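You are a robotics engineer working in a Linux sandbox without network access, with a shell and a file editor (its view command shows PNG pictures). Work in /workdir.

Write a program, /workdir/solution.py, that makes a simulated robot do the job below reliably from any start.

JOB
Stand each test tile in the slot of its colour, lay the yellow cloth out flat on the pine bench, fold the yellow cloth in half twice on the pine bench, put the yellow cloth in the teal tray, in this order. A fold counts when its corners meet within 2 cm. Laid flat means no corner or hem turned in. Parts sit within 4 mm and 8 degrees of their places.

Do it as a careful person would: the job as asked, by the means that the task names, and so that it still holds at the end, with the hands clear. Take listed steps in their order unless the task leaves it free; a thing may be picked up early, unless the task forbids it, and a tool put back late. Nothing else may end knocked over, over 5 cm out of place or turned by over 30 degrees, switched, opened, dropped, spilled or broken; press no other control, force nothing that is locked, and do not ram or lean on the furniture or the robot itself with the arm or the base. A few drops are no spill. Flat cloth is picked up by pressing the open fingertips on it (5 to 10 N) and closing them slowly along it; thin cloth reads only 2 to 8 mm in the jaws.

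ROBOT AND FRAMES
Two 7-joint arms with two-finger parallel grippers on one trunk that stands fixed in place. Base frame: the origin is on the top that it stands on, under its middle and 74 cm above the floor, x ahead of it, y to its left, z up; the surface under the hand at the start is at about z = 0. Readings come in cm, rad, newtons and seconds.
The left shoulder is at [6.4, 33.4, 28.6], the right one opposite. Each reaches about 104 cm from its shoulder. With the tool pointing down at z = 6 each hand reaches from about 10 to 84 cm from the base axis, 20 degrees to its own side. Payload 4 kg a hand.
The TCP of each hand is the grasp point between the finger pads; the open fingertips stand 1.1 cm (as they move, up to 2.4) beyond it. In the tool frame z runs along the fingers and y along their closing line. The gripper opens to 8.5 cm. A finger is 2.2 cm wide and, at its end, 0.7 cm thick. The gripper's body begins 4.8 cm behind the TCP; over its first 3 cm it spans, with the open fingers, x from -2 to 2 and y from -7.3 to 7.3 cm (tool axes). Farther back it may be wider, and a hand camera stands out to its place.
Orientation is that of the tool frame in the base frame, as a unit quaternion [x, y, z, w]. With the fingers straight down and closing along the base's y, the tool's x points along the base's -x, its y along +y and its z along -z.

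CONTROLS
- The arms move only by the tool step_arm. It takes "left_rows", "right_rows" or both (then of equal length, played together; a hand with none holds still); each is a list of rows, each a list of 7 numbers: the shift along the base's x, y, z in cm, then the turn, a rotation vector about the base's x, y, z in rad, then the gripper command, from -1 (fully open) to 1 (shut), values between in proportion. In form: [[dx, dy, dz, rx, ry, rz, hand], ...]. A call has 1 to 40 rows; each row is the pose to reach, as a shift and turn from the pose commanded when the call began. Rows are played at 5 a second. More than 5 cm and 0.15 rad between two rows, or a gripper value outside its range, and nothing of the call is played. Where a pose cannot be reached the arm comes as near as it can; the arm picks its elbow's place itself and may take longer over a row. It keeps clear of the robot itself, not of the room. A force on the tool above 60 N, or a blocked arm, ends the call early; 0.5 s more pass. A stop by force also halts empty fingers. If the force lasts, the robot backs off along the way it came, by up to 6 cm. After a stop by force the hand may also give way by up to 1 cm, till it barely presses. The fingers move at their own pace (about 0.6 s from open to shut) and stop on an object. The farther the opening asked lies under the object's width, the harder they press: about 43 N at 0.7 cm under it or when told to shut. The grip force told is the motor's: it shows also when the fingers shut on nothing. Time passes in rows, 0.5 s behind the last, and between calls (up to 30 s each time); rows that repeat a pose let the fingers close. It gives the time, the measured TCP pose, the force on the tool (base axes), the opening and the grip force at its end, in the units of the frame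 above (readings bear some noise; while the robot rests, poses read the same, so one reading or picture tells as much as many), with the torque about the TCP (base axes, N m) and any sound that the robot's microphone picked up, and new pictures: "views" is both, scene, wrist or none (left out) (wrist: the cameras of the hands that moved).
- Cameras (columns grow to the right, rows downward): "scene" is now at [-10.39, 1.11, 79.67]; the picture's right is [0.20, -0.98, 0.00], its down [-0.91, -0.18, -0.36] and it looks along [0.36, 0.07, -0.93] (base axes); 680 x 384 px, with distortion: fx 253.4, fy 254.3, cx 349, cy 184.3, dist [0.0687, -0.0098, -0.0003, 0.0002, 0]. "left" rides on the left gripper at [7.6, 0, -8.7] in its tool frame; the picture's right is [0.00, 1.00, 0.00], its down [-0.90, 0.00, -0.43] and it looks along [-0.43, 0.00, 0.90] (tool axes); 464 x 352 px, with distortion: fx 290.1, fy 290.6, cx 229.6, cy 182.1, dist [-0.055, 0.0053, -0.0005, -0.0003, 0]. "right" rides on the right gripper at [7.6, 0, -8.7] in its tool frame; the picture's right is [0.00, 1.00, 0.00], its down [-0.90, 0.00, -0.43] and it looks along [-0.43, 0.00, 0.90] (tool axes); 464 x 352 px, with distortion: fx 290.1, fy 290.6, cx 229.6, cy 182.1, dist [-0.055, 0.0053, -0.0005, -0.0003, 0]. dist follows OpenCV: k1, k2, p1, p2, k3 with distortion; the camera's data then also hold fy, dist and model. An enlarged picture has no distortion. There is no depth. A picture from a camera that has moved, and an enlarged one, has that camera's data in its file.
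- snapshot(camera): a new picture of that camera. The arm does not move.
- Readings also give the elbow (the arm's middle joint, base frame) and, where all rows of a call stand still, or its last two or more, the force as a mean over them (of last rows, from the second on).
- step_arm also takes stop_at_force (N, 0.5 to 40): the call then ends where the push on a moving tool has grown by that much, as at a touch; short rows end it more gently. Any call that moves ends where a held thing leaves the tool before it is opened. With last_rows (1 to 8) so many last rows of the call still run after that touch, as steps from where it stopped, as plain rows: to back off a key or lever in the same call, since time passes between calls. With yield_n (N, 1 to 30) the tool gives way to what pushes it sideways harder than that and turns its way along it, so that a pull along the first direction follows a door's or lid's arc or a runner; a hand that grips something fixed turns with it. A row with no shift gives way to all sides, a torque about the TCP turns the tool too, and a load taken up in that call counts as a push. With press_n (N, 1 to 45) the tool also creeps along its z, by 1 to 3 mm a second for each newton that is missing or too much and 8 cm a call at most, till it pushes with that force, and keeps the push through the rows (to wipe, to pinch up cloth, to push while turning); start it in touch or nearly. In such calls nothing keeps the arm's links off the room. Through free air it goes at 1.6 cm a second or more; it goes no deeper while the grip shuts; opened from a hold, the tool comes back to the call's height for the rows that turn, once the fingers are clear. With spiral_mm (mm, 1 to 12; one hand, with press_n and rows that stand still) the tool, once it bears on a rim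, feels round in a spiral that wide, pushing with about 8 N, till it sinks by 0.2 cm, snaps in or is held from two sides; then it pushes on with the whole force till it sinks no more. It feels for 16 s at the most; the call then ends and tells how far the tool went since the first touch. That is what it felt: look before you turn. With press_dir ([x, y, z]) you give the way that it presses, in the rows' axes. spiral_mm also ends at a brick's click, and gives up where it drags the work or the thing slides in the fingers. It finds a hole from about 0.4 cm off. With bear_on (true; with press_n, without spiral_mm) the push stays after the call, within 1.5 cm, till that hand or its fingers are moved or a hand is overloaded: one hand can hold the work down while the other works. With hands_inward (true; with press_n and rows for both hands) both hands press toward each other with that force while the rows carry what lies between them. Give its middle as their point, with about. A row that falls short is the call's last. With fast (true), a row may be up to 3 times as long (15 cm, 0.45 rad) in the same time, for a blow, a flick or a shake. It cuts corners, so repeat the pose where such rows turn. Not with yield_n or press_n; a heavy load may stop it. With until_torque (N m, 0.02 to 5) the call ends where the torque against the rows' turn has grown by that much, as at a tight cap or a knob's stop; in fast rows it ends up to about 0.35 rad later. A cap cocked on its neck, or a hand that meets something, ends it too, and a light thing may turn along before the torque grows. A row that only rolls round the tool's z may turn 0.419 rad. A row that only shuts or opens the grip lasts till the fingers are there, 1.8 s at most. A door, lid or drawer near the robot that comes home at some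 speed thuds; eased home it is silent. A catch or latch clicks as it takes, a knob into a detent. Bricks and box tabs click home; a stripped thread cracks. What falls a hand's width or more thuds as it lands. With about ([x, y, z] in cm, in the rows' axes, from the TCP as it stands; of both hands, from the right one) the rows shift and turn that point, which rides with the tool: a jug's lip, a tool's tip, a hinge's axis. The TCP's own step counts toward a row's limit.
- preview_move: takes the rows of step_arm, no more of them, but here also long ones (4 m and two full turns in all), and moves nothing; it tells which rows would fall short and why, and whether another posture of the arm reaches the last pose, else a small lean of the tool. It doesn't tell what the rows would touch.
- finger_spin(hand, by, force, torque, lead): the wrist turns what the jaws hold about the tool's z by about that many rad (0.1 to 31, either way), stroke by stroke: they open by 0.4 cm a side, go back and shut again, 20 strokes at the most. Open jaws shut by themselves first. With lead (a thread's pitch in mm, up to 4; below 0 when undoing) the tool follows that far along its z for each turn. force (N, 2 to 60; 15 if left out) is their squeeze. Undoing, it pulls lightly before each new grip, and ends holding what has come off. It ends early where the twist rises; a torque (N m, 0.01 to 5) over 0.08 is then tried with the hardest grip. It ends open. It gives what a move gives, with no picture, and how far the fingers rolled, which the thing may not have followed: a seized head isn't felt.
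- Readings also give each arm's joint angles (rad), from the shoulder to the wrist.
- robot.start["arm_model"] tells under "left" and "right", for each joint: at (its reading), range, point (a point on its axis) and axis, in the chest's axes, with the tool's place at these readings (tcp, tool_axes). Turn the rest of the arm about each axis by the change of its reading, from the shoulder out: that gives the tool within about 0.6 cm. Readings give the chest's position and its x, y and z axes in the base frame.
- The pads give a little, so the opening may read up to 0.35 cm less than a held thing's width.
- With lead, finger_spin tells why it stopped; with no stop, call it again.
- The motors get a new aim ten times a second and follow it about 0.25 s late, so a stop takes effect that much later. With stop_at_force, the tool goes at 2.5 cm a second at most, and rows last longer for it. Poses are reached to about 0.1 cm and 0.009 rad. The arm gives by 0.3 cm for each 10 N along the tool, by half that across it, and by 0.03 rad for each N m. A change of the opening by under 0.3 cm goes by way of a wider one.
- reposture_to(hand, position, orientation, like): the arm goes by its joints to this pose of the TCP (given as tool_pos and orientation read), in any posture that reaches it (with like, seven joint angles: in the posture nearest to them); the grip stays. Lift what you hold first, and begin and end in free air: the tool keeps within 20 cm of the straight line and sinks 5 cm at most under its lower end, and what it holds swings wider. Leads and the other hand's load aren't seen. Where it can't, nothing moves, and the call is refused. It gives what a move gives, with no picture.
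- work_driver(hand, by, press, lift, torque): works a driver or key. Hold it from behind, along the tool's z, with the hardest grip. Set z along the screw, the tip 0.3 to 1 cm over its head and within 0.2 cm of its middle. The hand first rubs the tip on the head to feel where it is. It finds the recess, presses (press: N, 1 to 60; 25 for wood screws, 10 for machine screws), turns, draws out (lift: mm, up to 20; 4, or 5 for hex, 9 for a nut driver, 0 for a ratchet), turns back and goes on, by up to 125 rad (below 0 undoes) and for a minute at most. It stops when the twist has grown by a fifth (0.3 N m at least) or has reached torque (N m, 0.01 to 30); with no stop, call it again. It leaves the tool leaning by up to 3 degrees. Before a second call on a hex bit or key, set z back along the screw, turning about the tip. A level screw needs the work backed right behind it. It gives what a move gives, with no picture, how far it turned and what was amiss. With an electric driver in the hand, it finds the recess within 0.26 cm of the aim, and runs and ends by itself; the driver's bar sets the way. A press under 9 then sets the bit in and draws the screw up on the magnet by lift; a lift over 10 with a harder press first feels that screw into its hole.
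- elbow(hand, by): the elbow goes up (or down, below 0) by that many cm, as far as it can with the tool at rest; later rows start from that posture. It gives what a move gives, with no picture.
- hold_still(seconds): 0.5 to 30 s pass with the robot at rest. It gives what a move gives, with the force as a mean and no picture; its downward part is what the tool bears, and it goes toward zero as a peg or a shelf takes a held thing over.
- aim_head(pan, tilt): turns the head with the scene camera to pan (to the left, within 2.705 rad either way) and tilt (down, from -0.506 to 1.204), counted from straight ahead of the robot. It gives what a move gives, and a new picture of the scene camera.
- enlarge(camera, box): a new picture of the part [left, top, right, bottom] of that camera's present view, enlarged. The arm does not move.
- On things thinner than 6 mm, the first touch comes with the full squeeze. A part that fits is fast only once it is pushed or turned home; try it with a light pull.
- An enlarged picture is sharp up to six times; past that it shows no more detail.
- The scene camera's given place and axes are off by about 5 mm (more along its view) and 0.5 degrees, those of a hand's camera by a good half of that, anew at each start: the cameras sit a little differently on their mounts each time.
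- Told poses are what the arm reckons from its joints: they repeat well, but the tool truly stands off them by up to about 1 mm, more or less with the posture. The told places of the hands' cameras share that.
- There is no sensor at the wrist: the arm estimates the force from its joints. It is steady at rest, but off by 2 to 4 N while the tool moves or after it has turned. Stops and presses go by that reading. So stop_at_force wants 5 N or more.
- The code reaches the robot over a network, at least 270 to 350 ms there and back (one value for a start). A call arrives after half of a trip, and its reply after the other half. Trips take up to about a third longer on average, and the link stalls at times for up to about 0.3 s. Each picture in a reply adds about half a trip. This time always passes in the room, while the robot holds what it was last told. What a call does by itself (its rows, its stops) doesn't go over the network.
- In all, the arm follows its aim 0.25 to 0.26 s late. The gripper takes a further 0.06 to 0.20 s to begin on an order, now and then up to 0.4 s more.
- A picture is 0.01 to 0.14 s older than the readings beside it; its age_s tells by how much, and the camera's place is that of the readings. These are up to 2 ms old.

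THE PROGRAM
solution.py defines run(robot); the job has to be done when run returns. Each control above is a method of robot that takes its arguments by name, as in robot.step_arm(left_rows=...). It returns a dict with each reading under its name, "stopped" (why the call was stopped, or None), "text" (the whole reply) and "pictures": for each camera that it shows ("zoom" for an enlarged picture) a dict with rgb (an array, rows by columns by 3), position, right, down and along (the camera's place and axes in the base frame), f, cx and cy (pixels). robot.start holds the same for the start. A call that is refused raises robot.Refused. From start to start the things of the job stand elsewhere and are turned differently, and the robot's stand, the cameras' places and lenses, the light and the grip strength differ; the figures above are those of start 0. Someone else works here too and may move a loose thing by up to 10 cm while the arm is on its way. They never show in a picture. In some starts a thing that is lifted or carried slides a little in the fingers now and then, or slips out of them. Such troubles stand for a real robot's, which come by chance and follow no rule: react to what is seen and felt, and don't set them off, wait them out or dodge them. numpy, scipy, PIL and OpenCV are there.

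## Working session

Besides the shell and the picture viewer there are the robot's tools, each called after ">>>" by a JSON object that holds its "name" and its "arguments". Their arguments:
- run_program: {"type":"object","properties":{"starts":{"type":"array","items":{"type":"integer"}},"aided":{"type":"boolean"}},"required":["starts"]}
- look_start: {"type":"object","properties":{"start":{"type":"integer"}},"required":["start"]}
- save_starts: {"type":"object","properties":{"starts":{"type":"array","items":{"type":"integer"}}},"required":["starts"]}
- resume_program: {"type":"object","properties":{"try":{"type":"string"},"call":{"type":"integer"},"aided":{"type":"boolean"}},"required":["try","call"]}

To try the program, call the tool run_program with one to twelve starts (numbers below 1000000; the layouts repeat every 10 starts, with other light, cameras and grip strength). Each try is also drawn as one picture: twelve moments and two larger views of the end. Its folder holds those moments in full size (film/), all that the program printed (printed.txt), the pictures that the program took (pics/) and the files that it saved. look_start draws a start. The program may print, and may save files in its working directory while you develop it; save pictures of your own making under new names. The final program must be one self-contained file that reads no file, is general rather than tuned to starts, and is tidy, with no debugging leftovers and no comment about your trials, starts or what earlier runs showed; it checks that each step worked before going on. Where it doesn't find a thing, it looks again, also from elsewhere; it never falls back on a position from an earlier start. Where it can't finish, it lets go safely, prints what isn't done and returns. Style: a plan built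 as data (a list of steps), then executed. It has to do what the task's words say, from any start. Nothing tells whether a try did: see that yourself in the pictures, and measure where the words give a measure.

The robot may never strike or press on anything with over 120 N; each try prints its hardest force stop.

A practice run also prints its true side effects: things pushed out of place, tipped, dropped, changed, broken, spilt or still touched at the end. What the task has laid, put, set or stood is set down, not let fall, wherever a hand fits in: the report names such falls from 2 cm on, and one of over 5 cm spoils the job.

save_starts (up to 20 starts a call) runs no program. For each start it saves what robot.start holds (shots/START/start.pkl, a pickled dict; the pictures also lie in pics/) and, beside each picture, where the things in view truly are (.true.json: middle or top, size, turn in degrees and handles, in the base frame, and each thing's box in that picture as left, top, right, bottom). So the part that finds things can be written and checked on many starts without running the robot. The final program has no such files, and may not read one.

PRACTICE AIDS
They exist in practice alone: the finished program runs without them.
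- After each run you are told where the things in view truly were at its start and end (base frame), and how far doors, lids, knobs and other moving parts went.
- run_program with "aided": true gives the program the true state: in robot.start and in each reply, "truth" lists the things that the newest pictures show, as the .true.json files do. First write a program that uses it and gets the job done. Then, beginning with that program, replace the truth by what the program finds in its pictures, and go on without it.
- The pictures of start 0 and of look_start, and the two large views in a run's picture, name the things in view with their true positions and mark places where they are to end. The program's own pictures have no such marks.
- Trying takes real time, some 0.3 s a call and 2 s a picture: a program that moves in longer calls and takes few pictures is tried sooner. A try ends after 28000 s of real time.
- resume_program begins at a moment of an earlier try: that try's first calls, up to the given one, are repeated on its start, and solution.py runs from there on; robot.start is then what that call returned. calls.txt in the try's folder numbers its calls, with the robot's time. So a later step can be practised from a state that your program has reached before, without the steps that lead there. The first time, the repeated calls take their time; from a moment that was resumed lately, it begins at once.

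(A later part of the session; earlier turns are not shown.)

```bash
cd /workdir; grep -h "RES fold1" runs/036_*/log.txt | cut -c1-110; python3 dev/f4.py fold1 runs/036_start1[2-6] | cut -c1-150
```

```text
RES fold1 223.0 top-bottom R,L [[-0.4, 0.0], [-1.6, -0.3]] open 0.51 sides [0.8, 27.6, 1.6, 27.2] d
RES fold1 343.3 top-bottom R,L [[-0.7, 0.7], [-1.0, 0.4]] open 0.51 sides [1.1, 27.5, 1.0, 27.3] d
RES fold1 648.5 top-bottom R,L [[-0.8, 0.5], [0.4, -1.6]] open 0.51 sides [25.4, 2.3, 27.5, 1.0] d
RES fold1 333.2 top-bottom R,L [[-2.2, 0.9], [-1.2, 0.7]] open 0.51 sides [27.1, 2.4, 27.4, 1.4] d
RES fold1 522.1 top-bottom R,L [[-2.9, 1.1], [-0.9, 1.1]] open 0.51 sides [3.1, 27.4, 1.4, 27.5] d
RES fold1 FAILED Trouble('time cap')
RES fold1 829.8 top-bottom R,L [[-0.5, 0.1], [-0.7, -0.7]] open 0.50 sides [26.8, 1.0, 27.6, 0.5] d
RES fold1 229.2 top-bottom R,L [[-0.3, 0.2], [-0.7, 0.6]] open 0.51 sides [26.8, 0.9, 27.1, 0.7] d
RES fold1 389.3 top-bottom R,L [[0.3, -1.0], [-1.7, -2.3]] open 0.48 sides [26.1, 2.9, 27.6, 1.1] d
RES fold1 317.2 top-bottom R,L [[-0.7, 1.0], [-0.7, -0.6]] open 0.50 sides [27.7, 1.3, 26.1, 0.9] d
RES fold1 219.0 top-bottom R,L [[-1.1, 0.1], [-1.2, -0.5]] open 0.50 sides [1.1, 27.4, 1.3, 26.8] d
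RES fold1 253.2 top-bottom R,L [[-0.3, -0.3], [-0.8, -0.0]] open 0.51 sides [0.4, 27.6, 0.8, 27.4] d
RES fold1 637.3 top-bottom R,L [[-0.2, 0.7], [-0.6, 0.5]] open 0.51 sides [0.8, 27.1, 1.7, 27.1] d
RES fold1 390.8 top-bottom R,L [[-0.9, -0.3], [-0.8, 0.2]] open 0.50 sides [1.0, 27.2, 0.9, 26.7] d
RES fold1 603.5 top-bottom R,L [[0.5, -1.0], [0.1, -1.6]] open 0.49 sides [1.7, 26.6, 1.1, 27.2] d
RES fold1 378.0 top-bottom R,L [[-1.0, -0.1], [-0.4, -0.1]] open 0.50 sides [27.0, 1.0, 26.9, 1.1] d
RES fold1 239.1 top-bottom R,L [[-0.3, -0.5], [-1.7, -0.5]] open 0.50 sides [0.6, 27.4, 1.8, 27.4] d
RES fold1 220.3 top-bottom R,L [[-0.6, 0.8], [-0.4, -0.0]] open 0.51 sides [27.3, 1.0, 26.4, 0.4] d
RES fold1 688.1 top-bottom R,L [[-0.8, 0.6], [-0.8, -0.0]] open 0.50 sides [0.8, 27.5, 1.0, 26.9] d
## 036_start12 fold1 223.0 top-bottom R,L [ span 23.2
   pinc 4.56/4.50 z0.3 F4/2 [[13.6,-2.6,0.3],[14.1,25.0,0.1],[-12.8,-1.6,1.1],[-13.5,25.0,0.1]] 
   pinc 0.28/0.25 z0.1 F12/11 [[11.7,-2.5,0.4],[11.8,25.3,0.1],[-11.4,-2.3,0.7],[-11.7,25.2,0.1]] 
   pinc 0.19/0.25 z1.9 F3/1 [[11.4,-2.5,0.4],[11.8,25.1,0.1],[-11.5,-2.0,0.8],[-11.9,25.2,0.1]] 
   carr 0.19/0.25 z15.0 F2/1 [[0.6,-2.1,3.2],[1.4,25.3,3.0],[-0.9,-2.1,3.2],[-0.1,25.0,2.8]] 
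   carr 0.19/0.25 z1.0 F5/1 [[-11.4,-2.1,0.1],[-10.5,25.4,0.1],[-11.8,-2.1,0.9],[-12.0,25.2,0.1]] 
   rele 4.50/4.53 z6.1 F3/0 [[-13.9,-2.2,0.1],[-13.1,25.3,0.1],[-14.3,-2.2,0.8],[-14.7,25.1,0.1]] 
## 036_start13 fold1 343.3 top-bottom R,L [ span 23.3
   pinc 4.45/4.49 z0.3 F-1/5 [[14.0,-2.0,0.5],[13.9,24.6,0.8],[-13.2,-1.6,0.1],[-13.0,25.8,0.1]] 
   pinc 0.20/0.27 z0.1 F14/13 [[12.0,-2.4,0.6],[11.6,24.7,0.9],[-11.5,-1.8,0.1],[-11.7,25.5,0.1]] 
   pinc 0.20/0.23 z1.9 F-2/4 [[11.5,-2.4,0.5],[11.4,24.7,0.9],[-11.7,-1.6,0.1],[-11.7,25.4,0.1]] 
   carr 0.20/0.23 z15.0 F-0/1 [[0.5,-2.3,3.0],[1.5,24.8,3.8],[-0.5,-1.4,2.9],[-0.5,25.5,2.9]] 
   carr 0.20/0.23 z0.9 F0/-0 [[-11.2,-2.5,0.1],[-10.9,25.0,0.1],[-11.9,-1.8,0.1],[-11.9,25.6,0.1]] 
   rele 4.52/4.52 z6.0 F-2/0 [[-13.7,-2.5,0.1],[-13.4,25.0,0.1],[-14.4,-1.8,0.1],[-14.4,25.5,0.1]] 
## 036_start13 fold1 648.5 top-bottom R,L [ span 22.8
   pinc 4.41/4.52 z0.4 F2/1 [[14.1,-1.8,0.1],[14.2,24.7,0.1],[-13.5,-2.1,0.1],[-12.6,23.6,2.0]] 
   pinc 0.27/0.39 z0.1 F11/11 [[11.8,-2.2,0.1],[11.9,25.2,0.1],[-11.6,-2.1,0.1],[-11.0,23.5,1.8]] 
   pinc 0.23/0.20 z1.9 F1/-1 [[11.8,-2.1,0.1],[11.9,25.0,0.1],[-11.6,-1.8,0.1],[-11.1,23.5,1.8]] 
   carr 0.23/0.20 z15.0 F2/-2 [[-0.0,-2.1,3.1],[0.3,24.9,2.8],[-0.2,-2.2,3.0],[-1.6,22.8,3.6]] 
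   carr 0.23/0.20 z1.0 F2/0 [[-11.2,-2.7,0.2],[-11.8,24.8,0.3],[-12.0,-2.2,0.3],[-11.4,23.2,1.8]] 
   rele 4.56/4.49 z6.1 F3/-0 [[-13.8,-2.6,0.2],[-14.4,24.8,0.3],[-14.6,-2.1,0.3],[-13.9,23.2,1.9]] 
## 036_start14 fold1 333.2 top-bottom R,L [ span 23.1
   pinc 4.49/4.49 z0.3 F2/0 [[14.5,-2.1,0.5],[14.1,25.2,0.7],[-13.2,-1.7,0.3],[-13.4,24.9,0.1]] 
   pinc 0.31/0.55 z0.1 F11/11 [[12.5,-2.2,0.5],[11.8,25.1,0.7],[-11.4,-1.8,0.2],[-11.6,25.5,0.1]] 
   pinc 0.20/0.20 z1.9 F0/-2 [[11.8,-2.1,0.5],[11.6,24.9,0.7],[-11.8,-1.6,0.2],[-11.9,25.3,0.1]] 
   carr 0.20/0.20 z15.1 F1/0 [[1.9,-2.4,3.3],[0.8,24.5,3.3],[-0.6,-1.9,2.8],[-1.9,25.4,3.0]] 
   carr 0.20/0.20 z1.0 F4/2 [[-9.7,-3.3,0.1],[-10.8,24.2,0.1],[-11.8,-2.4,0.4],[-12.0,25.0,0.1]] 
   rele 4.49/4.49 z6.0 F0/0 [[-12.2,-3.3,0.1],[-13.4,24.0,0.1],[-14.4,-2.4,0.3],[-14.6,24.7,0.1]] 
## 036_start14 fold1 522.1 top-bottom R,L [ span 23.4
   pinc 4.49/4.49 z0.3 F-1/-2 [[14.1,-2.2,0.3],[14.0,25.3,0.1],[-13.2,-2.0,0.1],[-13.6,24.8,0.1]] 
   pinc 0.20/0.20 z0.1 F8/9 [[11.6,-2.7,0.1],[12.0,24.9,0.1],[-11.4,-2.6,0.1],[-11.8,24.9,0.1]] 
   pinc 0.20/0.20 z1.9 F-2/-2 [[11.5,-2.6,0.1],[11.7,24.7,0.1],[-11.2,-2.6,0.1],[-12.0,24.9,0.1]] 
   carr 0.20/0.20 z15.0 F-0/-1 [[0.8,-2.7,3.9],[0.3,24.3,3.0],[-0.2,-0.9,3.4],[-1.6,25.5,3.2]] 
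   carr 0.20/0.20 z1.1 F1/-0 [[-8.7,-3.3,0.1],[-11.1,24.1,0.2],[-11.5,-2.4,0.1],[-12.1,25.3,0.3]] 
   rele 4.52/4.49 z6.0 F-1/-0 [[-11.1,-3.2,0.1],[-13.9,24.2,0.2],[-14.0,-2.1,0.1],[-14.8,25.2,0.3]] 
## 036_start14 fold1 829.8 top-bottom R,L [ span 23.0
   pinc 4.49/4.49 z0.4 F0/-1 [[13.7,-2.4,-0.3],[13.5,25.0,0.1],[-13.1,-2.2,0.1],[-13.6,23.9,0.3]] 
   pinc 0.20/0.20 z0.1 F9/8 [[11.8,-2.6,0.1],[11.7,24.9,0.1],[-11.0,-2.9,0.1],[-11.6,23.8,0.3]] 
   pinc 0.20/0.20 z1.8 F-1/-0 [[11.7,-2.6,0.1],[11.6,24.9,0.1],[-11.3,-2.8,0.1],[-11.5,23.9,0.2]] 
   carr 0.20/0.20 z15.1 F0/0 [[0.4,-2.8,3.4],[-0.8,24.6,3.2],[0.5,-2.9,3.9],[-2.1,23.4,3.3]] 
   carr 0.20/0.20 z0.9 F2/1 [[-10.9,-2.8,0.1],[-11.3,24.9,0.2],[-11.5,-2.8,0.1],[-12.0,24.2,0.6]] 
## 036_start15 fold1 229.2 top-bottom R,L [ span 23.0
   pinc 4.52/4.52 z0.4 F3/0 [[13.9,-1.7,0.1],[13.8,25.2,0.1],[-12.4,-1.5,0.5],[-12.9,25.1,0.1]] 
   pinc 0.20/0.20 z0.1 F11/14 [[11.7,-1.9,0.2],[11.8,24.8,0.1],[-10.6,-1.8,0.7],[-11.6,25.3,0.1]] 
   pinc 0.20/0.20 z1.9 F0/-0 [[11.5,-1.8,0.1],[11.5,24.8,0.1],[-10.7,-1.7,0.7],[-11.7,25.3,0.1]] 
   carr 0.20/0.20 z15.1 F2/-1 [[1.1,-1.7,3.3],[-0.4,24.5,3.0],[-0.2,-1.6,3.6],[-0.7,25.3,3.0]] 
   carr 0.20/0.20 z1.0 F2/1 [[-10.9,-2.2,0.1],[-11.1,24.5,0.1],[-11.3,-2.0,0.5],[-11.8,25.0,0.2]] 
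   rele 4.56/4.52 z6.0 F0/0 [[-13.5,-2.2,0.1],[-13.6,24.6,0.1],[-13.8,-2.0,0.7],[-14.3,25.1,0.1]] 
## 036_start15 fold1 389.3 top-bottom R,L [ span 23.2
   pinc 4.48/4.48 z0.5 F2/1 [[13.8,-1.7,0.1],[14.0,25.1,0.1],[-13.2,-1.6,0.1],[-13.4,25.2,0.1]] 
   pinc 0.20/0.36 z0.2 F11/11 [[11.3,-1.7,0.1],[11.6,25.7,0.1],[-11.6,-1.5,0.1],[-11.5,25.1,0.1]] 
   pinc 0.16/0.24 z2.1 F0/0 [[11.0,-1.7,0.1],[11.6,25.6,0.1],[-11.5,-1.6,0.1],[-11.3,25.1,0.1]] 
   carr 0.16/0.24 z15.0 F1/-1 [[0.6,-1.2,3.1],[0.3,26.0,3.5],[-1.1,-2.5,4.3],[-1.2,23.3,3.2]] 
   carr 0.16/0.24 z1.1 F3/2 [[-11.9,-0.8,0.4],[-8.8,26.6,0.1],[-11.7,-2.0,0.2],[-10.4,24.2,0.1]] 
   rele 4.48/4.48 z6.0 F0/0 [[-14.3,-0.7,0.5],[-11.2,26.7,0.1],[-13.9,-1.7,0.3],[-12.9,24.4,0.1]] 
## 036_start16 fold1 317.2 top-bottom R,L [ span 23.0
   pinc 4.48/4.52 z0.4 F-0/-1 [[13.8,-2.5,0.3],[14.0,25.0,0.1],[-13.1,-1.3,0.5],[-13.4,24.6,0.1]] 
   pinc 0.20/0.20 z0.1 F8/8 [[11.7,-2.5,0.2],[11.9,25.1,0.1],[-11.4,-1.4,0.3],[-11.5,24.5,0.1]] 
   pinc 0.20/0.20 z2.0 F-1/-0 [[11.7,-2.5,0.2],[11.6,25.0,0.1],[-11.3,-1.4,0.4],[-11.6,24.5,0.1]] 
   carr 0.20/0.20 z14.9 F-1/-0 [[0.9,-2.1,2.9],[-0.6,25.1,3.1],[0.5,-1.3,3.1],[-0.8,24.6,3.0]] 
   carr 0.20/0.20 z1.1 F-1/2 [[-11.0,-2.6,0.1],[-11.3,25.1,0.1],[-11.8,-1.6,0.8],[-12.0,24.5,0.1]] 
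   rele 4.56/4.52 z6.1 F-1/2 [[-13.6,-2.7,0.1],[-13.8,25.0,0.1],[-14.3,-1.8,0.7],[-14.5,24.4,0.1]] 
```

```bash
cd /workdir
cat dev/seq.py; grep -h "STOP" runs/036_*/log.txt | grep -v "left the tool" | sed -e 's/\[\[.*\]\]//' | cut -c1-260 | head -30
```

```text
import re,sys
for f in sys.argv[1:]:
    out=[];act=''
    for l in open(f+'/log.txt'):
        if l.startswith('RES flat'): break
        if l.startswith('== cloth'):
            m=re.search(r'misfit \[\s*(\S+)\s+(\S+?)\s*\] open (\S+)',l)
            if m: out.append(act+(' %s'%m[3][1:] if float(m[3])<0.85 else ' %s(%.1f,%.2f)'%(m[3][1:] if m[3][0]=='0' else '1.',float(m[1]),float(m[2]))))
            act=''
        elif l.startswith('#'):
            w=l.split()[2]
            for k,s in (('lay_by_hold','H'),('lay_by_point','P'),('tug','T'),('unpinch','miss'),('untuck','U'),('stroke','S')):
                if k in w and s not in act: act+=s
        elif 'MOVED' in l: act+='mv'
    print(f[5:],' '.join(out))
#32 102.3 lay_by_hold/carry l[18.02, -3.44, 32.13, -0.04, 0.45, 0.02] g0.19 F-0 r[18.06, -22.93, 32.05, 3.1, 0.45, -0.02] g0.40 F-0  STOP stopped in row 12 (right hand): the force on the tool changed by as much as was asked; the commanded pose now lies on the 
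#70 195.4 lay_by_hold/carry l[18.0, -4.04, 32.11, 2.45, 0.45, 0.01] g0.23 F-1 r[18.06, -22.42, 32.15, 2.41, 0.44, -0.02] g0.31 F0  STOP stopped in row 11 (left hand): the force on the tool changed by as much as was asked; the commanded pose now lies on the row
#91 255.8 lay_by_hold/carry l[17.99, -4.19, 32.09, 3.36, 0.45, 0.01] g0.20 F1 r[18.0, -22.36, 32.05, 3.15, 0.45, -0.01] g0.20 F-1  STOP stopped in row 5 (right hand): the force on the tool changed by as much as was asked; the commanded pose now lies on the row
#171 525.5 lay_by_hold/carry l[54.96, 0.34, 32.15, 1.59, -0.46, 0.01] g0.20 F1 r[54.87, -26.76, 32.09, 2.93, -0.45, -0.02] g0.23 F-1  STOP stopped in row 18 (left hand): the force on the tool changed by as much as was asked; the commanded pose now lies on the 
#247 774.9 lay_by_hold/carry l[54.93, -1.78, 32.09, 3.09, -0.45, 0.06] g0.20 F1 r[55.03, -24.64, 32.14, 1.85, -0.46, -0.06] g0.16 F1  STOP stopped in row 24 (left hand): the force on the tool changed by as much as was asked; the commanded pose now lies on the 
#33 111.8 lay_by_hold/carry l[18.0, -17.03, 32.24, 2.35, 0.45, 0.01] g0.20 F-0 r[18.0, -39.0, 32.06, 3.18, 0.45, -0.01] g0.23 F2  STOP stopped in row 15 (left hand): the force on the tool changed by as much as was asked; the commanded pose now lies on the row'
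#56 178.9 lay_by_hold/carry l[18.03, -14.05, 32.09, 1.87, 0.45, 0.0] g0.20 F-1 r[18.0, -41.94, 32.06, 2.84, 0.45, -0.0] g0.20 F-0  STOP stopped in row 17 (right hand): the force on the tool changed by as much as was asked; the commanded pose now lies on the ro
#123 399.6 lay_by_hold/carry l[17.98, -19.62, 32.11, 3.68, 0.45, 0.05] g0.23 F-0 r[18.0, -36.46, 32.06, 1.19, 0.45, -0.06] g0.23 F-0  STOP stopped in row 10 (right hand): the force on the tool changed by as much as was asked; the commanded pose now lies on the
#220 730.7 lay_by_hold/carry l[54.9, -22.03, 32.14, 1.11, -0.45, 0.18] g0.20 F2 r[54.95, -33.92, 32.11, 2.4, -0.44, -0.18] g0.23 F2  STOP stopped in row 8 (left hand): the force on the tool changed by as much as was asked; the commanded pose now lies on the ro
#32 106.5 lay_by_hold/carry l[17.93, -5.19, 32.14, 4.48, 0.46, 0.1] g0.24 F1 r[18.07, -19.11, 32.06, 3.22, 0.45, -0.11] g0.24 F-2  STOP stopped in row 7 (left hand): the force on the tool changed by as much as was asked; the commanded pose now lies on the row'
#142 482.3 lay_by_hold/carry l[18.05, -6.56, 32.19, 3.23, 0.45, 0.2] g0.24 F0 r[17.99, -17.83, 32.06, 1.03, 0.45, -0.19] g0.28 F-1  STOP stopped in row 6 (left hand): the force on the tool changed by as much as was asked; the commanded pose now lies on the row
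#163 551.1 lay_by_hold/carry l[18.12, -4.67, 32.07, 0.75, 0.45, 0.13] g0.20 F-0 r[17.94, -19.71, 32.1, 2.62, 0.45, -0.13] g0.24 F2  STOP stopped in row 10 (right hand): the force on the tool changed by as much as was asked; the commanded pose now lies on the r
#197 648.4 lay_by_hold/carry l[18.02, -4.25, 32.06, 0.03, 0.45, 0.02] g0.28 F1 r[18.07, -20.15, 32.11, 3.21, 0.45, -0.03] g0.24 F-0  STOP stopped in row 6 (left hand): the force on the tool changed by as much as was asked; the commanded pose now lies on the ro
#209 681.5 lay_by_hold/carry l[54.96, -3.26, 32.15, 1.07, -0.44, 0.01] g0.20 F2 r[54.91, -21.07, 32.1, 3.51, -0.45, -0.0] g0.28 F1  STOP stopped in row 8 (left hand): the force on the tool changed by as much as was asked; the commanded pose now lies on the row
#221 714.2 lay_by_hold/carry l[18.08, -3.1, 32.08, 1.43, 0.45, -0.0] g0.24 F-0 r[17.96, -21.39, 32.11, 3.0, 0.45, -0.0] g0.20 F-0  STOP stopped in row 5 (left hand): the force on the tool changed by as much as was asked; the commanded pose now lies on the row'
#43 135.7 lay_by_hold/carry l[54.92, -4.3, 32.13, 3.05, -0.45, 0.03] g0.28 F-2 r[54.99, -22.37, 32.07, 2.03, -0.45, -0.03] g0.16 F-0  STOP stopped in row 11 (left hand): the force on the tool changed by as much as was asked; the commanded pose now lies on the 
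#54 168.6 lay_by_hold/carry l[27.19, -9.54, 22.92, 1.64, 0.25, 0.05] g0.20 F-12 r[20.99, -20.09, 23.69, 2.56, 0.09, 0.1] g0.20 F3  STOP stopped in row 10 (right hand): the force on the tool passed its limit at 60 N (the readings are from after the stop); the c
#33 105.7 lay_by_hold/carry l[17.97, -5.28, 32.06, 0.03, 0.45, 0.01] g0.20 F-1 r[18.05, -22.79, 32.12, 3.1, 0.44, -0.01] g0.29 F-2  STOP stopped in row 6 (left hand): the force on the tool changed by as much as was asked; the commanded pose now lies on the row
#45 139.7 lay_by_hold/carry l[54.9, -3.77, 32.13, 1.71, -0.45, 0.01] g0.23 F1 r[54.96, -24.14, 32.12, 3.75, -0.45, -0.01] g0.20 F-1  STOP stopped in row 7 (left hand): the force on the tool changed by as much as was asked; the commanded pose now lies on the ro
#33 103.4 lay_by_hold/carry l[17.98, -17.78, 32.2, 1.21, 0.45, 0.0] g0.19 F-1 r[18.06, -40.33, 32.04, 3.19, 0.45, 0.0] g0.32 F1  STOP stopped in row 15 (right hand): the force on the tool changed by as much as was asked; the commanded pose now lies on the row'
#48 145.7 lay_by_hold/carry l[54.9, -20.28, 32.15, 3.1, -0.5, 0.09] g0.19 F-0 r[54.96, -37.69, 32.12, 3.07, -0.45, -0.04] g0.19 F-0  STOP stopped in row 11 (right hand): the force on the tool changed by as much as was asked; the commanded pose now lies on the 
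#86 288.3 lay_by_hold/carry l[54.93, -23.42, 32.07, 4.45, -0.48, 0.2] g0.13 F1 r[55.0, -34.52, 32.09, 3.25, -0.45, -0.17] g0.19 F1  STOP stopped in row 5 (right hand): the force on the tool changed by as much as was asked; the commanded pose now lies on the ro
#109 366.3 lay_by_hold/carry l[54.97, -19.67, 32.07, 1.37, -0.5, 0.06] g0.16 F4 r[54.99, -38.29, 32.04, 1.58, -0.45, -0.01] g0.19 F0  STOP stopped in row 8 (right hand): the force on the tool changed by as much as was asked; the commanded pose now lies on the 
#143 478.5 lay_by_hold/carry l[18.07, -20.62, 32.06, 0.15, 0.45, 0.03] g0.16 F-2 r[18.01, -37.34, 32.05, 3.01, 0.45, -0.03] g0.19 F1  STOP stopped in row 8 (left hand): the force on the tool changed by as much as was asked; the commanded pose now lies on the r
#53 155.8 lay_by_hold/carry l[18.01, -5.54, 32.17, 3.39, 0.45, 0.02] g0.20 F-2 r[17.97, -22.11, 32.08, 3.11, 0.45, -0.04] g0.23 F-1  STOP stopped in row 8 (left hand): the force on the tool changed by as much as was asked; the commanded pose now lies on the ro
#150 487.4 lay_by_hold/carry l[54.91, -3.31, 32.1, 4.42, -0.45, 0.01] g0.16 F1 r[55.02, -24.48, 32.18, 3.19, -0.45, -0.01] g0.36 F-1  STOP stopped in row 16 (right hand): the force on the tool changed by as much as was asked; the commanded pose now lies on the
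#30 77.4 seat_tile/lower_tile r[36.46, -64.05, 5.55, 1.72, -0.0, 0.0] g1.60 F1  STOP stopped in row 5 (right hand): the force on the tool changed by as much as was asked; the commanded pose now lies on the row's line, as far along as the tool got
#82 230.7 lay_by_hold/carry l[54.94, -2.86, 32.12, 1.0, -0.45, 0.0] g0.16 F-2 r[54.96, -24.83, 32.17, 0.77, -0.45, -0.0] g0.20 F2  STOP stopped in row 13 (left hand): the force on the tool changed by as much as was asked; the commanded pose now lies on the row
#147 450.9 lay_by_hold/carry l[18.08, -8.24, 32.15, 3.03, 0.45, 0.2] g0.23 F0 r[17.98, -19.48, 32.07, 2.31, 0.45, -0.19] g0.16 F0  STOP stopped in row 6 (right hand): the force on the tool changed by as much as was asked; the commanded pose now lies on the row
#170 524.5 lay_by_hold/carry l[55.04, -2.86, 32.13, 1.17, -0.45, 0.01] g0.20 F-1 r[54.91, -24.88, 32.03, 3.25, -0.45, -0.01] g0.20 F-0  STOP stopped in row 10 (left hand): the force on the tool changed by as much as was asked; the commanded pose now lies on th
```

```bash
cd /workdir; python3 dev/seq.py runs/036_start17 | cut -c1-1800; grep -n "moved\|RES\|== tray" runs/036_start23/log.txt | cut -c1-170 | head -40
```

```text
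036_start17  .28 P .48  .48 H .70 H .79 T .88(0.8,0.22) T .91(0.8,0.43) T .93(1.4,0.22) T .90(0.5,0.39) H .83 T .88(1.1,0.39) T .86(0.8,0.14) H .76 T .86(0.5,0.10) T .91(0.7,0.23) T .88(0.6,0.21) T .91(0.8,0.21) H .85(1.4,0.26) T .89(1.2,0.28) T .88(1.3,0.24) T .90(1.4,0.24) T .88(1.2,0.25) H .73 H .83 T .93(3.5,0.67) T .98(2.4,0.11) U .91(4.1,0.57) T .90(1.2,0.24) H .77 T .82 T .83 H .78 T .85(2.7,0.33) T .93(3.8,0.32) U .89(3.0,0.53)
4:      moved folded blue shorts [33.9, 59.5, 2.4] -> [34.7, 59.8, 0.8] 89.0 0
7:      moved folded blue shorts [34.7, 59.8, 0.8] -> [33.9, 59.5, 2.4] 91.0 0
8:      moved folded blue shorts [33.9, 59.5, 2.4] -> [34.7, 59.8, 0.8] 89.0 0
20:      moved folded blue shorts [34.7, 59.8, 0.8] -> [33.9, 59.5, 2.4] 91.0 0
21:      moved folded blue shorts [33.9, 59.5, 2.4] -> [34.7, 59.8, 0.8] 89.0 0
23:      moved folded blue shorts [34.7, 59.8, 0.8] -> [33.9, 59.5, 2.4] 91.0 0
24:      moved folded blue shorts [33.9, 59.5, 2.4] -> [34.7, 59.8, 0.8] 89.0 0
26:      moved folded blue shorts [34.7, 59.8, 0.8] -> [33.9, 59.5, 2.4] 91.0 0
27:      moved folded blue shorts [33.9, 59.5, 2.4] -> [34.7, 59.8, 0.8] 89.0 0
29:      moved folded blue shorts [34.7, 59.8, 0.8] -> [33.9, 59.5, 2.4] 91.0 0
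30:      moved folded blue shorts [33.9, 59.5, 2.4] -> [34.7, 59.8, 0.8] 89.0 0
32:      moved folded blue shorts [34.7, 59.8, 0.8] -> [33.9, 59.5, 2.4] 91.0 0
33:      moved folded blue shorts [33.9, 59.5, 2.4] -> [34.7, 59.8, 0.8] 89.0 0
35:      moved folded blue shorts [34.7, 59.8, 0.8] -> [33.9, 59.5, 2.4] 91.0 0
42:== tray [ 47.38 -14.5 ] -0.0 [18.8 18.8] [47.2, -14.5, 1.3] 89.0
47:      moved teal tray [47.2, -14.5, 1.3] -> [47.2, -14.3, 1.3] 90.0 0
49:      moved teal tray [47.2, -14.3, 1.3] -> [47.2, -42.1, 1.3] 90.0 0
65:      moved teal tray [47.2, -42.1, 1.3] -> [47.5, -44.5, 1.3] 83.0 0
92:RES flat 6 179.6 open 0.96 sides [26.4, 26.8, 26.7, 27.1] diag 37.5 38.2 z [0.1, 1.4, 0.1, 0.1]
105:      moved folded blue shorts [33.9, 59.5, 2.4] -> [34.7, 59.8, 0.8] 89.0 0
108:RES fold1 220.3 top-bottom R,L [[-0.6, 0.8], [-0.4, -0.0]] open 0.51 sides [27.3, 1.0, 26.4, 0.4] d
109:      moved folded blue shorts [34.7, 59.8, 0.8] -> [33.9, 59.5, 2.4] 91.0 0
110:      moved folded blue shorts [33.9, 59.5, 2.4] -> [34.7, 59.8, 0.8] 89.0 0
122:RES fold2 FAILED Askew('the cloth does not lie square')
123:RES fold2 257.9 spread 10.0 BO BI TI TO [[2.7, -3.7, 0.1], [-1.1, 0.6, 0.1], [-2.8, 4.6, 0.7], [1.3, -1.5, 0.3]]
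197:REFUSED reposture_to it found no way there; nothing moved
214:      moved folded blue shorts [34.7, 59.8, 0.8] -> [33.9, 59.5, 2.4] 91.0 0
270:      moved teal tray [47.5, -44.5, 1.3] -> [50.4, -44.6, 1.3] 76.0 0
285:RES flat 25 648.2 open 1.00 sides [27.4, 27.4, 27.4, 26.9] diag 38.8 38.3 z [0.1, 0.1, 0.2, 0.1]
297:      moved folded blue shorts [33.9, 59.5, 2.4] -> [34.7, 59.8, 0.8] 89.0 0
300:RES fold1 688.1 top-bottom R,L [[-0.8, 0.6], [-0.8, -0.0]] open 0.50 sides [0.8, 27.5, 1.0, 26.9] d
301:      moved folded blue shorts [34.7, 59.8, 0.8] -> [33.9, 59.5, 2.4] 91.0 0
302:      moved folded blue shorts [33.9, 59.5, 2.4] -> [34.7, 59.8, 0.8] 89.0 0
314:RES fold2 724.4 spread 2.4 BO BI TI TO [[0.1, 0.0, 0.2], [-0.4, 0.0, 0.3], [-0.7, 0.8, 0.3], [1.1, -0.9, 0.1]]
318:== tray [ 50.58 -44.72] -14.0 [19. 19.] [50.4, -44.6, 1.3] 76.0
322:      moved curing rest [42.1, -60.9, 2.3] -> [42.3, -61.0, 2.3] 88.0 0
324:      moved curing rest [42.3, -61.0, 2.3] -> [42.3, -60.8, 2.3] 87.0 0
327:== tray [ 50.56 -44.67] -14.0 [18.9 19. ] [50.4, -44.6, 1.3] 76.0
332:      moved curing rest [42.3, -60.8, 2.3] -> [42.6, -60.4, 2.3] 87.0 0
335:== tray [ 50.57 -44.7 ] -14.0 [18.9 18.9] [50.4, -44.6, 1.3] 76.0
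```

```bash
cd /workdir; sed -n '40,66p;262,271p;316,350p' runs/036_start23/log.txt | grep -v shorts | sed -e 's/\[\[.*\]\]//' | cut -c1-190
```

```text
== cloth 2 t 59.7 [ 24.1 -18.3] [14.9 27.4] misfit [5.93 1.54] open 0.39 sides [17.3, 13.9, 12.0, 6.4] diag 9.1 23.1 z [1.4, 1.3, 1.6, 0.1]
#18 63.4 find/look l[43.08, 17.27, 22.01, 1.59, -0.0, 0.0] g4.03 F-2 r[39.89, -14.75, 41.18, 3.14, -0.3, 0.01] g8.51 F2  
== tray [ 47.38 -14.5 ] -0.0 [18.8 18.8] [47.2, -14.5, 1.3] 89.0
#19 68.7 hover/unwind  
      REPO [0.3, 0.3, 0.1, 1.7, -0.0, 1.1, -0.2] [19.0, -29.0, 68.0] [0.2, 0.3, 0.0, 1.6, 0.0, 1.3, -0.2] [47.4, -23.8, 22.0, 3.1, 0.0, -0.0, 8.5]
#20 71.0 slide_tray/hover l[42.97, 12.0, 21.95, 1.6, 0.01, 0.0] g4.03 F-1 r[47.33, -23.82, 10.51, 3.14, -0.0, -0.0] g3.44 F1  
#21 73.3 make_room/slide_tray r[47.38, -23.84, 1.03, 3.14, -0.0, 0.0] g3.44 F2  
      moved teal tray [47.2, -14.5, 1.3] -> [47.2, -14.3, 1.3] 90.0 0
#22 74.8 make_room/slide_tray r[47.36, -23.74, 1.03, 3.14, -0.0, 0.0] g0.31 F3  
      moved teal tray [47.2, -14.3, 1.3] -> [47.2, -42.1, 1.3] 90.0 0
#23 78.4 make_room/slide_tray r[47.42, -51.55, 1.02, 3.15, -0.0, -0.0] g0.28 F5  
#24 81.3 slide_tray/let_go r[47.4, -51.56, 9.93, 3.15, -0.0, -0.0] g2.49 F1  
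#25 85.6 find/look l[43.02, 13.48, 22.07, 1.6, -0.0, -0.0] g4.03 F-1 r[29.73, -14.22, 41.21, 2.35, -0.21, 0.21] g8.51 F2  
== cloth 3 t 85.6 [ 24.1 -18.3] [15.  27.4] misfit [5.97 1.55] open 0.39 sides [17.3, 13.9, 12.0, 6.4] diag 9.1 23.1 z [1.4, 1.3, 1.6, 0.1]
   > preview 26 every row is in reach
#27 92.2 hover/unwind  
      REPO [-0.3, 0.0, -0.6, 2.1, -0.0, 1.4, -0.1] [7.0, -34.0, 71.0] [0.2, 0.3, 0.0, 1.6, 0.0, 1.3, -0.3] [19.3, -28.1, 22.0, 3.2, 0.4, 0.0, 8.5]
#28 95.7 take/hover l[28.78, -8.54, 8.14, 2.16, -0.0, 0.0] g4.03 F1 r[19.2, -28.08, 8.23, 3.23, 0.4, 0.04] g4.00 F2  
#29 98.0 take/pinch l[28.88, -8.69, 0.51, 2.17, 0.0, -0.0] g4.03 F-0 r[19.31, -28.19, 0.82, 3.23, 0.4, 0.03] g4.00 F5  
#30 101.3 take/pinch l[28.16, -10.27, 0.17, 2.16, -0.0, 0.0] g0.20 F13 r[19.55, -26.8, 0.57, 3.23, 0.4, 0.03] g0.67 F17  
#31 103.7 take/pinch l[28.12, -10.1, 1.6, 2.16, -0.0, 0.0] g0.20 F-3 r[19.76, -26.6, 2.29, 3.23, 0.4, 0.03] g0.20 F1  
#32 106.6 lay_by_hold/carry l[17.93, -4.12, 32.17, 2.61, 0.46, 0.0] g0.20 F-2 r[17.98, -22.58, 32.16, 3.68, 0.45, 0.0] g0.20 F-0  
#33 112.4 lay_by_hold/carry l[17.97, 2.98, 32.08, 2.62, 0.45, -0.0] g0.20 F-1 r[17.98, -29.61, 32.05, 3.68, 0.45, -0.0] g0.20 F2  
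#34 118.1 lay_by_hold/carry l[50.41, 2.93, 2.46, 2.61, 0.0, 0.0] g0.20 F1 r[50.48, -29.62, 2.52, 3.69, 0.0, -0.0] g0.20 F2  
#35 120.3 lay_by_hold/set_down l[51.43, 2.92, 0.48, 2.61, -0.0, 0.0] g0.20 F2 r[51.51, -29.57, 0.46, 3.69, 0.0, 0.0] g0.20 F4  
      moved teal tray [47.2, -42.1, 1.3] -> [47.5, -44.5, 1.3] 83.0 0
#36 122.7 lay_by_hold/set_down l[52.86, 5.28, 4.47, 2.61, -0.0, 0.0] g5.57 F0 r[52.92, -31.97, 4.46, 3.69, 0.0, 0.0] g5.49 F1  
#179 593.2 spread_cloth/tug l[18.89, -1.43, 7.87, 3.15, -0.01, 0.01] g0.00 F-0 r[14.98, -26.58, 8.03, 3.14, 0.44, 0.31] g0.00 F-0  
#180 596.7 find/look l[42.98, 16.77, 22.05, 3.15, -0.0, -0.0] g4.00 F-0 r[27.99, -15.09, 41.11, 3.15, -0.3, 0.0] g8.51 F0  
      POST right [0.2, -0.3, -0.5, 1.7, 0.1, 1.5, -0.7] [-5.0, -36.0, 69.0]
== cloth 23 t 596.7 [ 25.9 -18. ] [27.5 27.6] misfit [1.66 0.29] open 0.90 sides [27.4, 27.0, 19.8, 24.2] diag 38.4 30.1 z [0.1, 0.1, 0.6, 0.4]
#181 600.3 hover/unwind  
      REPO [-0.4, 0.0, -0.4, 2.1, 0.0, 1.1, 0.0] [6.0, -34.0, 71.0] [0.0, 0.3, 0.0, 1.6, 0.0, 1.3, -0.0] [33.6, -33.4, 22.0, 3.1, 0.0, -0.0, 8.5]
#182 603.7 tug/hover l[41.02, -10.1, 8.15, 3.14, 0.0, -0.0] g0.00 F2 r[33.56, -33.27, 8.23, 3.14, -0.0, -0.0] g0.00 F2  
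#183 606.0 spread_cloth/tug l[41.02, -10.14, 0.59, 3.15, 0.01, -0.0] g0.00 F2 r[33.58, -33.33, 0.63, 3.14, 0.0, -0.0] g0.00 F1  
      moved teal tray [47.5, -44.5, 1.3] -> [50.4, -44.6, 1.3] 76.0 0
#184 610.9 spread_cloth/tug l[48.97, -12.24, 0.15, 3.15, -0.01, 0.01] g0.00 F9 r[41.31, -36.13, 0.11, 3.15, 0.0, 0.01] g0.00 F10  
== cloth 30 t 726.7 [ 26.8 -14.9] [14.4 14.6] misfit [1.37 0.09] open 0.27 sides [2.4, 0.8, 0.5, 1.3] diag 1.8 1.1 z [0.1, 0.3, 0.3, 0.2]
#215 730.3 find/look l[43.04, 12.0, 21.98, 4.21, 0.0, 0.0] g3.95 F1 r[45.97, -36.23, 41.16, 1.57, -0.01, 0.3] g8.51 F-0  
== tray [ 50.58 -44.72] -14.0 [19. 19.] [50.4, -44.6, 1.3] 76.0
#216 737.2 hover/unwind  
      REPO [-0.4, 0.4, 0.1, 1.5, -0.0, 1.2, 0.2] [22.0, -40.0, 67.0] [-0.5, 0.3, 0.0, 1.6, 0.0, 1.3, 0.2] [48.3, -53.8, 22.0, 2.9, -0.0, 0.0, 8.5]
#217 739.4 slide_tray/hover l[43.05, 12.01, 21.98, 4.21, -0.01, -0.0] g3.95 F1 r[48.32, -53.71, 10.46, 2.89, 0.0, -0.01] g3.39 F2  
      moved curing rest [42.1, -60.9, 2.3] -> [42.3, -61.0, 2.3] 88.0 0
#218 741.6 return_tray/slide_tray r[48.41, -54.14, 2.88, 2.89, -0.0, 0.03] g3.64 F35  
      moved curing rest [42.3, -61.0, 2.3] -> [42.3, -60.8, 2.3] 87.0 0
#219 744.0 slide_tray/let_go r[48.3, -53.72, 8.16, 2.9, -0.0, 0.0] g3.39 F-0  
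#220 747.5 find/look l[42.98, 11.96, 22.03, 4.2, 0.0, 0.0] g3.95 F-2 r[39.95, -44.78, 41.14, 3.14, -0.3, 0.0] g8.51 F-0  
== tray [ 50.56 -44.67] -14.0 [18.9 19. ] [50.4, -44.6, 1.3] 76.0
#221 750.4 hover/unwind  
      REPO [-0.4, 0.4, 0.1, 1.5, -0.0, 1.2, 0.3] [22.0, -40.0, 67.0] [-0.5, 0.3, 0.0, 1.6, 0.0, 1.3, 0.2] [48.3, -53.7, 22.0, 2.9, -0.0, -0.0, 8.5]
#222 752.4 slide_tray/hover l[42.98, 11.96, 22.04, 4.2, 0.0, 0.0] g3.95 F-1 r[48.29, -53.72, 10.49, 2.9, 0.0, 0.01] g3.36 F0  
#223 754.8 return_tray/slide_tray r[48.23, -54.52, 2.72, 2.89, 0.0, 0.03] g3.84 F33  
      moved curing rest [42.3, -60.8, 2.3] -> [42.6, -60.4, 2.3] 87.0 0
#224 757.3 slide_tray/let_go r[48.35, -53.6, 8.34, 2.9, -0.0, -0.0] g3.44 F-0  
#225 760.7 find/look l[43.02, 12.08, 21.93, 4.2, 0.0, 0.0] g3.95 F1 r[39.98, -44.69, 41.14, 3.14, -0.3, -0.0] g8.51 F1  
== tray [ 50.57 -44.7 ] -14.0 [18.9 18.9] [50.4, -44.6, 1.3] 76.0
#226 763.5 hover/unwind  
      REPO [-0.4, 0.4, 0.1, 1.5, -0.0, 1.2, 0.3] [22.0, -40.0, 67.0] [-0.5, 0.3, 0.0, 1.6, 0.0, 1.3, 0.2] [48.3, -53.8, 22.0, 2.9, 0.0, -0.0, 8.5]
#227 765.6 slide_tray/hover l[43.07, 11.97, 22.05, 4.2, 0.0, 0.0] g3.95 F0 r[48.26, -53.68, 10.47, 2.89, -0.0, -0.0] g3.39 F0  
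      moved curing rest [42.6, -60.4, 2.3] -> [43.4, -58.4, 2.6] 87.0 4
      moved teal tray [50.4, -44.6, 1.3] -> [50.6, -43.6, 1.3] 78.0 0
#228 767.8 return_tray/slide_tray r[48.47, -53.93, 1.62, 2.9, -0.0, 0.02] g3.95 F8  
#229 769.3 return_tray/slide_tray r[48.49, -53.55, 1.13, 2.9, -0.01, -0.01] g3.25 F15  
      moved curing rest [43.4, -58.3, 2.5] -> [42.9, -54.7, 2.3] 84.0 10
      moved teal tray [50.6, -43.6, 1.3] -> [49.8, -28.1, 1.2] 73.0 0
#230 773.0 return_tray/slide_tray r[46.28, -23.74, 0.41, 2.89, 0.01, -0.0] g0.00 F3  
      moved teal tray [49.8, -28.1, 1.2] -> [49.6, -29.0, 1.3] 75.0 0
#231 775.5 slide_tray/let_go r[46.31, -23.63, 9.95, 2.9, 0.01, -0.01] g2.49 F2  
#232 778.8 find/look l[42.96, 17.3, 21.96, 4.2, -0.01, -0.0] g3.95 F0 r[39.94, -14.77, 41.09, 3.14, -0.3, 0.0] g8.51 F0  
== tray [ 49.76 -28.89] -15.4 [18.9 18.9] [49.6, -29.0, 1.3] 75.0
#233 782.0 hover/unwind  
```

```bash
cd /workdir; ls runs/036_start17 | head -50 | tr '\n' ' '; cat dev/mont.py; python3 dev/mont.py tmp/m.png 6 260 $(ls runs/036_start17/c*.png | sed -n '4,27p')
```

```text
c01.png c02.png c03.png c04.png c05.png c06.png c07.png c08.png c09.png c10.png c11.png c12.png c13.png c14.png c15.png c16.png c17.png c18.png c19.png c20.png c21.png c22.png c23.png c24.png c25.png c26.png c27.png c28.png c29.png c30.png c31.png c32.png c33.png c34.png c35.png calls.txt film film.png log.txt pics printed.txt solution.py import sys, cv2, numpy as np
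# usage: mont.py out cols height files...
out, cols, H = sys.argv[1], int(sys.argv[2]), int(sys.argv[3])
ims = []
for f in sys.argv[4:]:
    im = cv2.imread(f)
    if im is None: print('missing', f); continue
    im = cv2.resize(im, (int(im.shape[1] * H / im.shape[0]), H), interpolation=cv2.INTER_CUBIC if H > im.shape[0] else cv2.INTER_AREA)
    p = f.split('/'); lab = (p[1][:14] + ' ' if len(p) > 2 else '') + p[-1][:-4]
    cv2.putText(im, lab, (3, 13), 0, 0.45, (0, 0, 0), 3); cv2.putText(im, lab, (3, 13), 0, 0.45, (255, 255, 255), 1)
    ims.append(im)
rows = [np.hstack(ims[i:i + cols]) for i in range(0, len(ims), cols)]
W = max(r.shape[1] for r in rows)
cv2.imwrite(out, np.vstack([np.pad(r, ((0, 0), (0, W - r.shape[1]), (0, 0))) for r in rows]))
```

View /workdir/tmp/m.png

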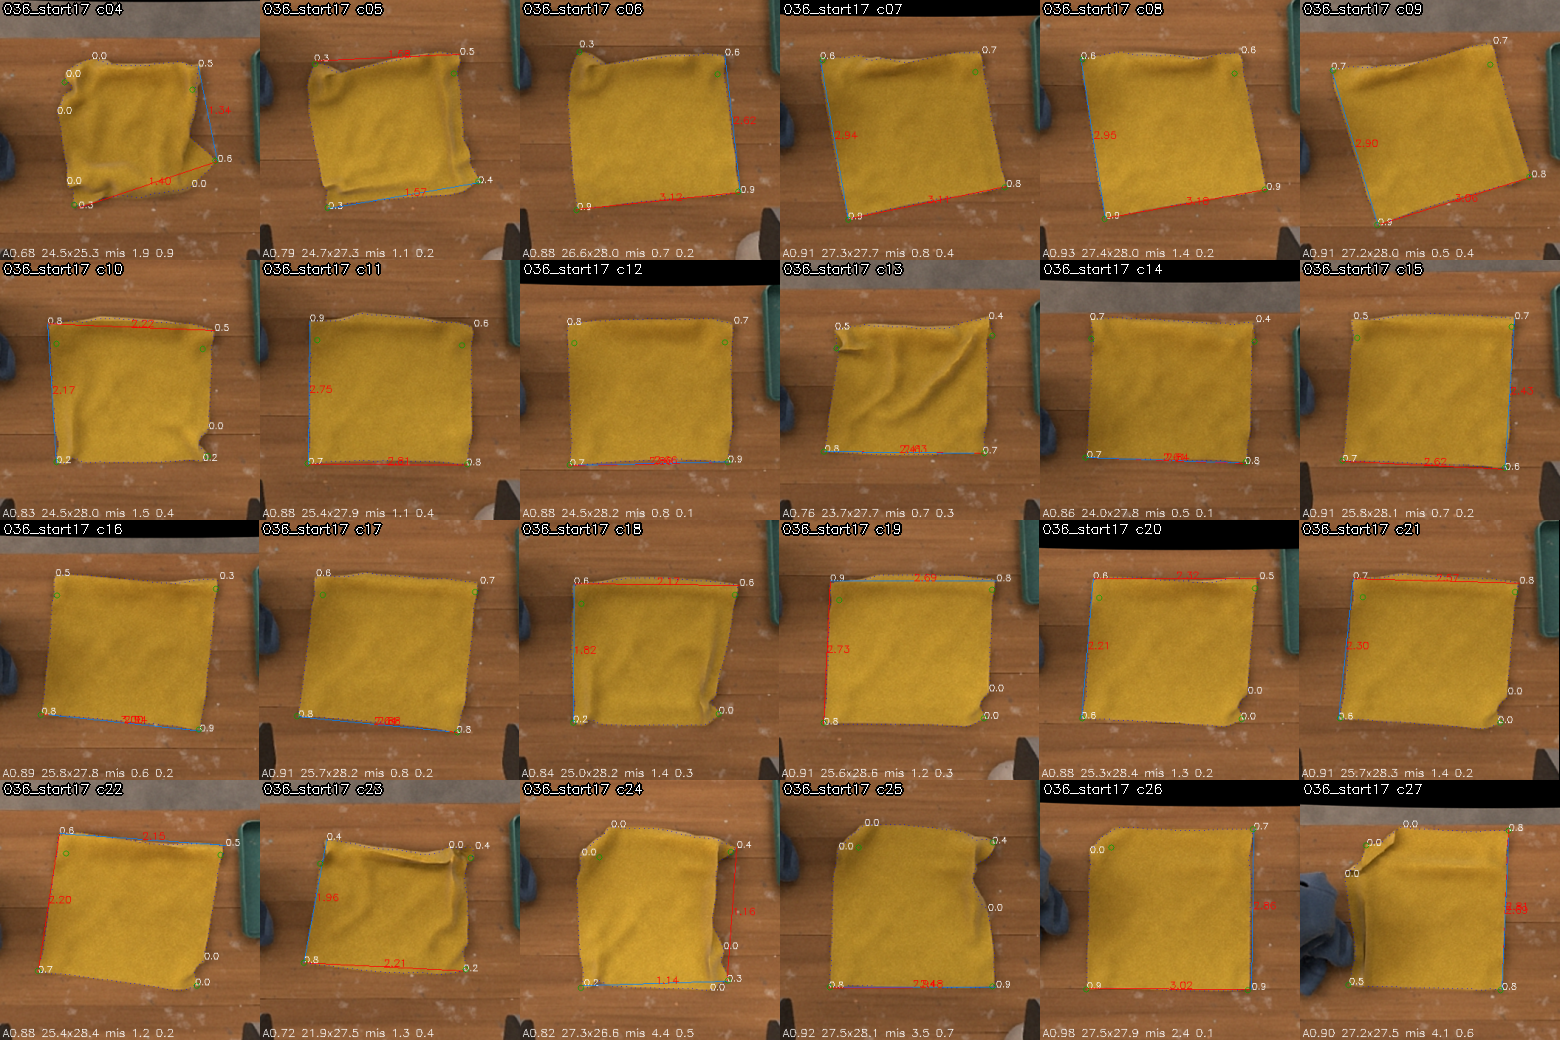

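```bash
cd /workdir; sed -i "s/if l.startswith('RES flat'): break/if l.startswith('RES flat'): out.append('FLAT |')/" dev/seq.py; python3 dev/seq.py runs/036_start1[2-689] runs/036_start2* | cut -c1-900
```

```text
036_start12  .28 P .27  .27 H .57 H .80 T .91(2.4,0.50) T .97(0.7,0.11) FLAT |  .97(0.7,0.11)  .51  .51  .26  .26  .26  .27
036_start13  .28 P .35  .35 H .38 H .57 H .80 T .95(0.8,0.43) T .99(0.7,0.24) FLAT |  .99(0.6,0.24)  .51  .51  .27  .27  .27  .27  .27 P .39  .39 H .69 H .88(1.9,0.30) T .97(1.7,0.14) T .97(0.9,0.11) FLAT |  .97(0.8,0.12)  .51  .51  .30  .30 miss .32 miss .31 H .66 FLAT | FLAT |
036_start14  .28 P .28  .28 H .34 P .30 H .48 H .60 H .76 T .92(0.9,0.77) T .98(0.5,0.12) FLAT |  .98(0.2,0.11)  .51  .51  .29  .29 H .59 H .79 T .96(1.1,0.17) T .99(0.5,0.09) FLAT |  .99(0.5,0.08)  .51  .51  .30  .30 H .32 miss .31 P .24 P .28 H .56 H .79 T .97(0.7,0.12) FLAT |  .97(0.7,0.12)
036_start15  .28 P .29  .29 H .59 H .79 T .85(1.5,0.99) T .96(0.9,0.17) FLAT |  .96(0.8,0.18)  .51  .51 mv .51 mv .51 mv .51 mv .51 mv .51 H .53 H .95(1.2,0.15) T .97(0.7,0.11) FLAT |  .97(0.7,0.09)  .48  .48 miss .47  .26  .26 H .28 P .31 H .43 H .51 H .52 H .61 H .67 H .69 H .65 H .69 FLAT | FLAT |
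036_start16  .28 P .27  .27 H .37 H .39 H .53 H .89(3.4,0.39) T .96(2.5,0.26) T .95(1.8,0.22) T .98(0.7,0.15) FLAT |  .98(0.7,0.15)  .50  .50  .27  .27  .27  .27
036_start18  .28 P .30  .30 H .34 H .88(1.4,0.20) T .96(0.6,0.10) FLAT |  .96(0.6,0.11)  .50  .50  .29  .29 H .45 H .60 H .57 H .49 H .67 H .61 H .74 T .85(0.8,0.34) T .87(0.7,0.42) H .80 T .85(1.2,0.26) T .85(0.8,0.32) H .83 T .86(1.4,0.20) T .86(1.3,0.31) H .73 H .79 FLAT | FLAT |
036_start19  .28 P .37  .37 H .75 H .73 H .80 T .88(0.7,0.28) T .99(0.5,0.09) FLAT |  .99(0.3,0.10)  .51  .51  .28  .28 H .33 H .36 miss .39 P .30 H .28 H .36 H .73 H .87(2.7,0.51) T .93(1.8,0.32) T 1.(0.9,0.13) FLAT |  1.(0.9,0.13)  .51  .51  .26  .26  .26  .26
036_start20  .28 P .35  .35 H .41 H .79 T .81 T .83 H .90(1.9,0.34) T .97(1.1,0.35) T .97(1.0,0.17) FLAT |  .97(1.0,0.19)  .50  .50  .27  .27 H .52 H .66 H .91(0.8,0.23) T .98(0.8,0.09) FLAT |  .98(0.8,0.10)  .49  .49  .27  .27  .27  .27  .28  .28  .28 H .38 H .71 FLAT | FLAT |
036_start21  .28 P .39  .39 mv .39 H .58 H .73 H .81 T .92(0.9,0.41) T .96(1.1,0.13) T .98(0.8,0.09) FLAT |  .98(1.0,0.10)  .50  .50  .26  .26  .26  .26
036_start22  .28 P .20  .20 H .35 H .71 H .81 T .96(0.6,0.32) FLAT |  .96(0.6,0.32)  .50  .50  .26  .26  .26  .27
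036_start23  .28 P .39  .39 H .60 H .86(1.0,0.50) T .96(0.9,0.15) FLAT |  .96(0.9,0.13)  .51  .51  .31  .31 H .31 miss .30 H .33 H .58 H .69 H .86(1.1,0.13) T .90(0.5,0.20) T .90(0.5,0.28) T .96(1.8,0.56) T .93(0.5,0.18) H .84 T .90(1.7,0.29) T .96(2.7,0.43) U 1.(0.8,0.08) FLAT |  1.(0.7,0.08)  .50  .50  .27  .27  .27
```

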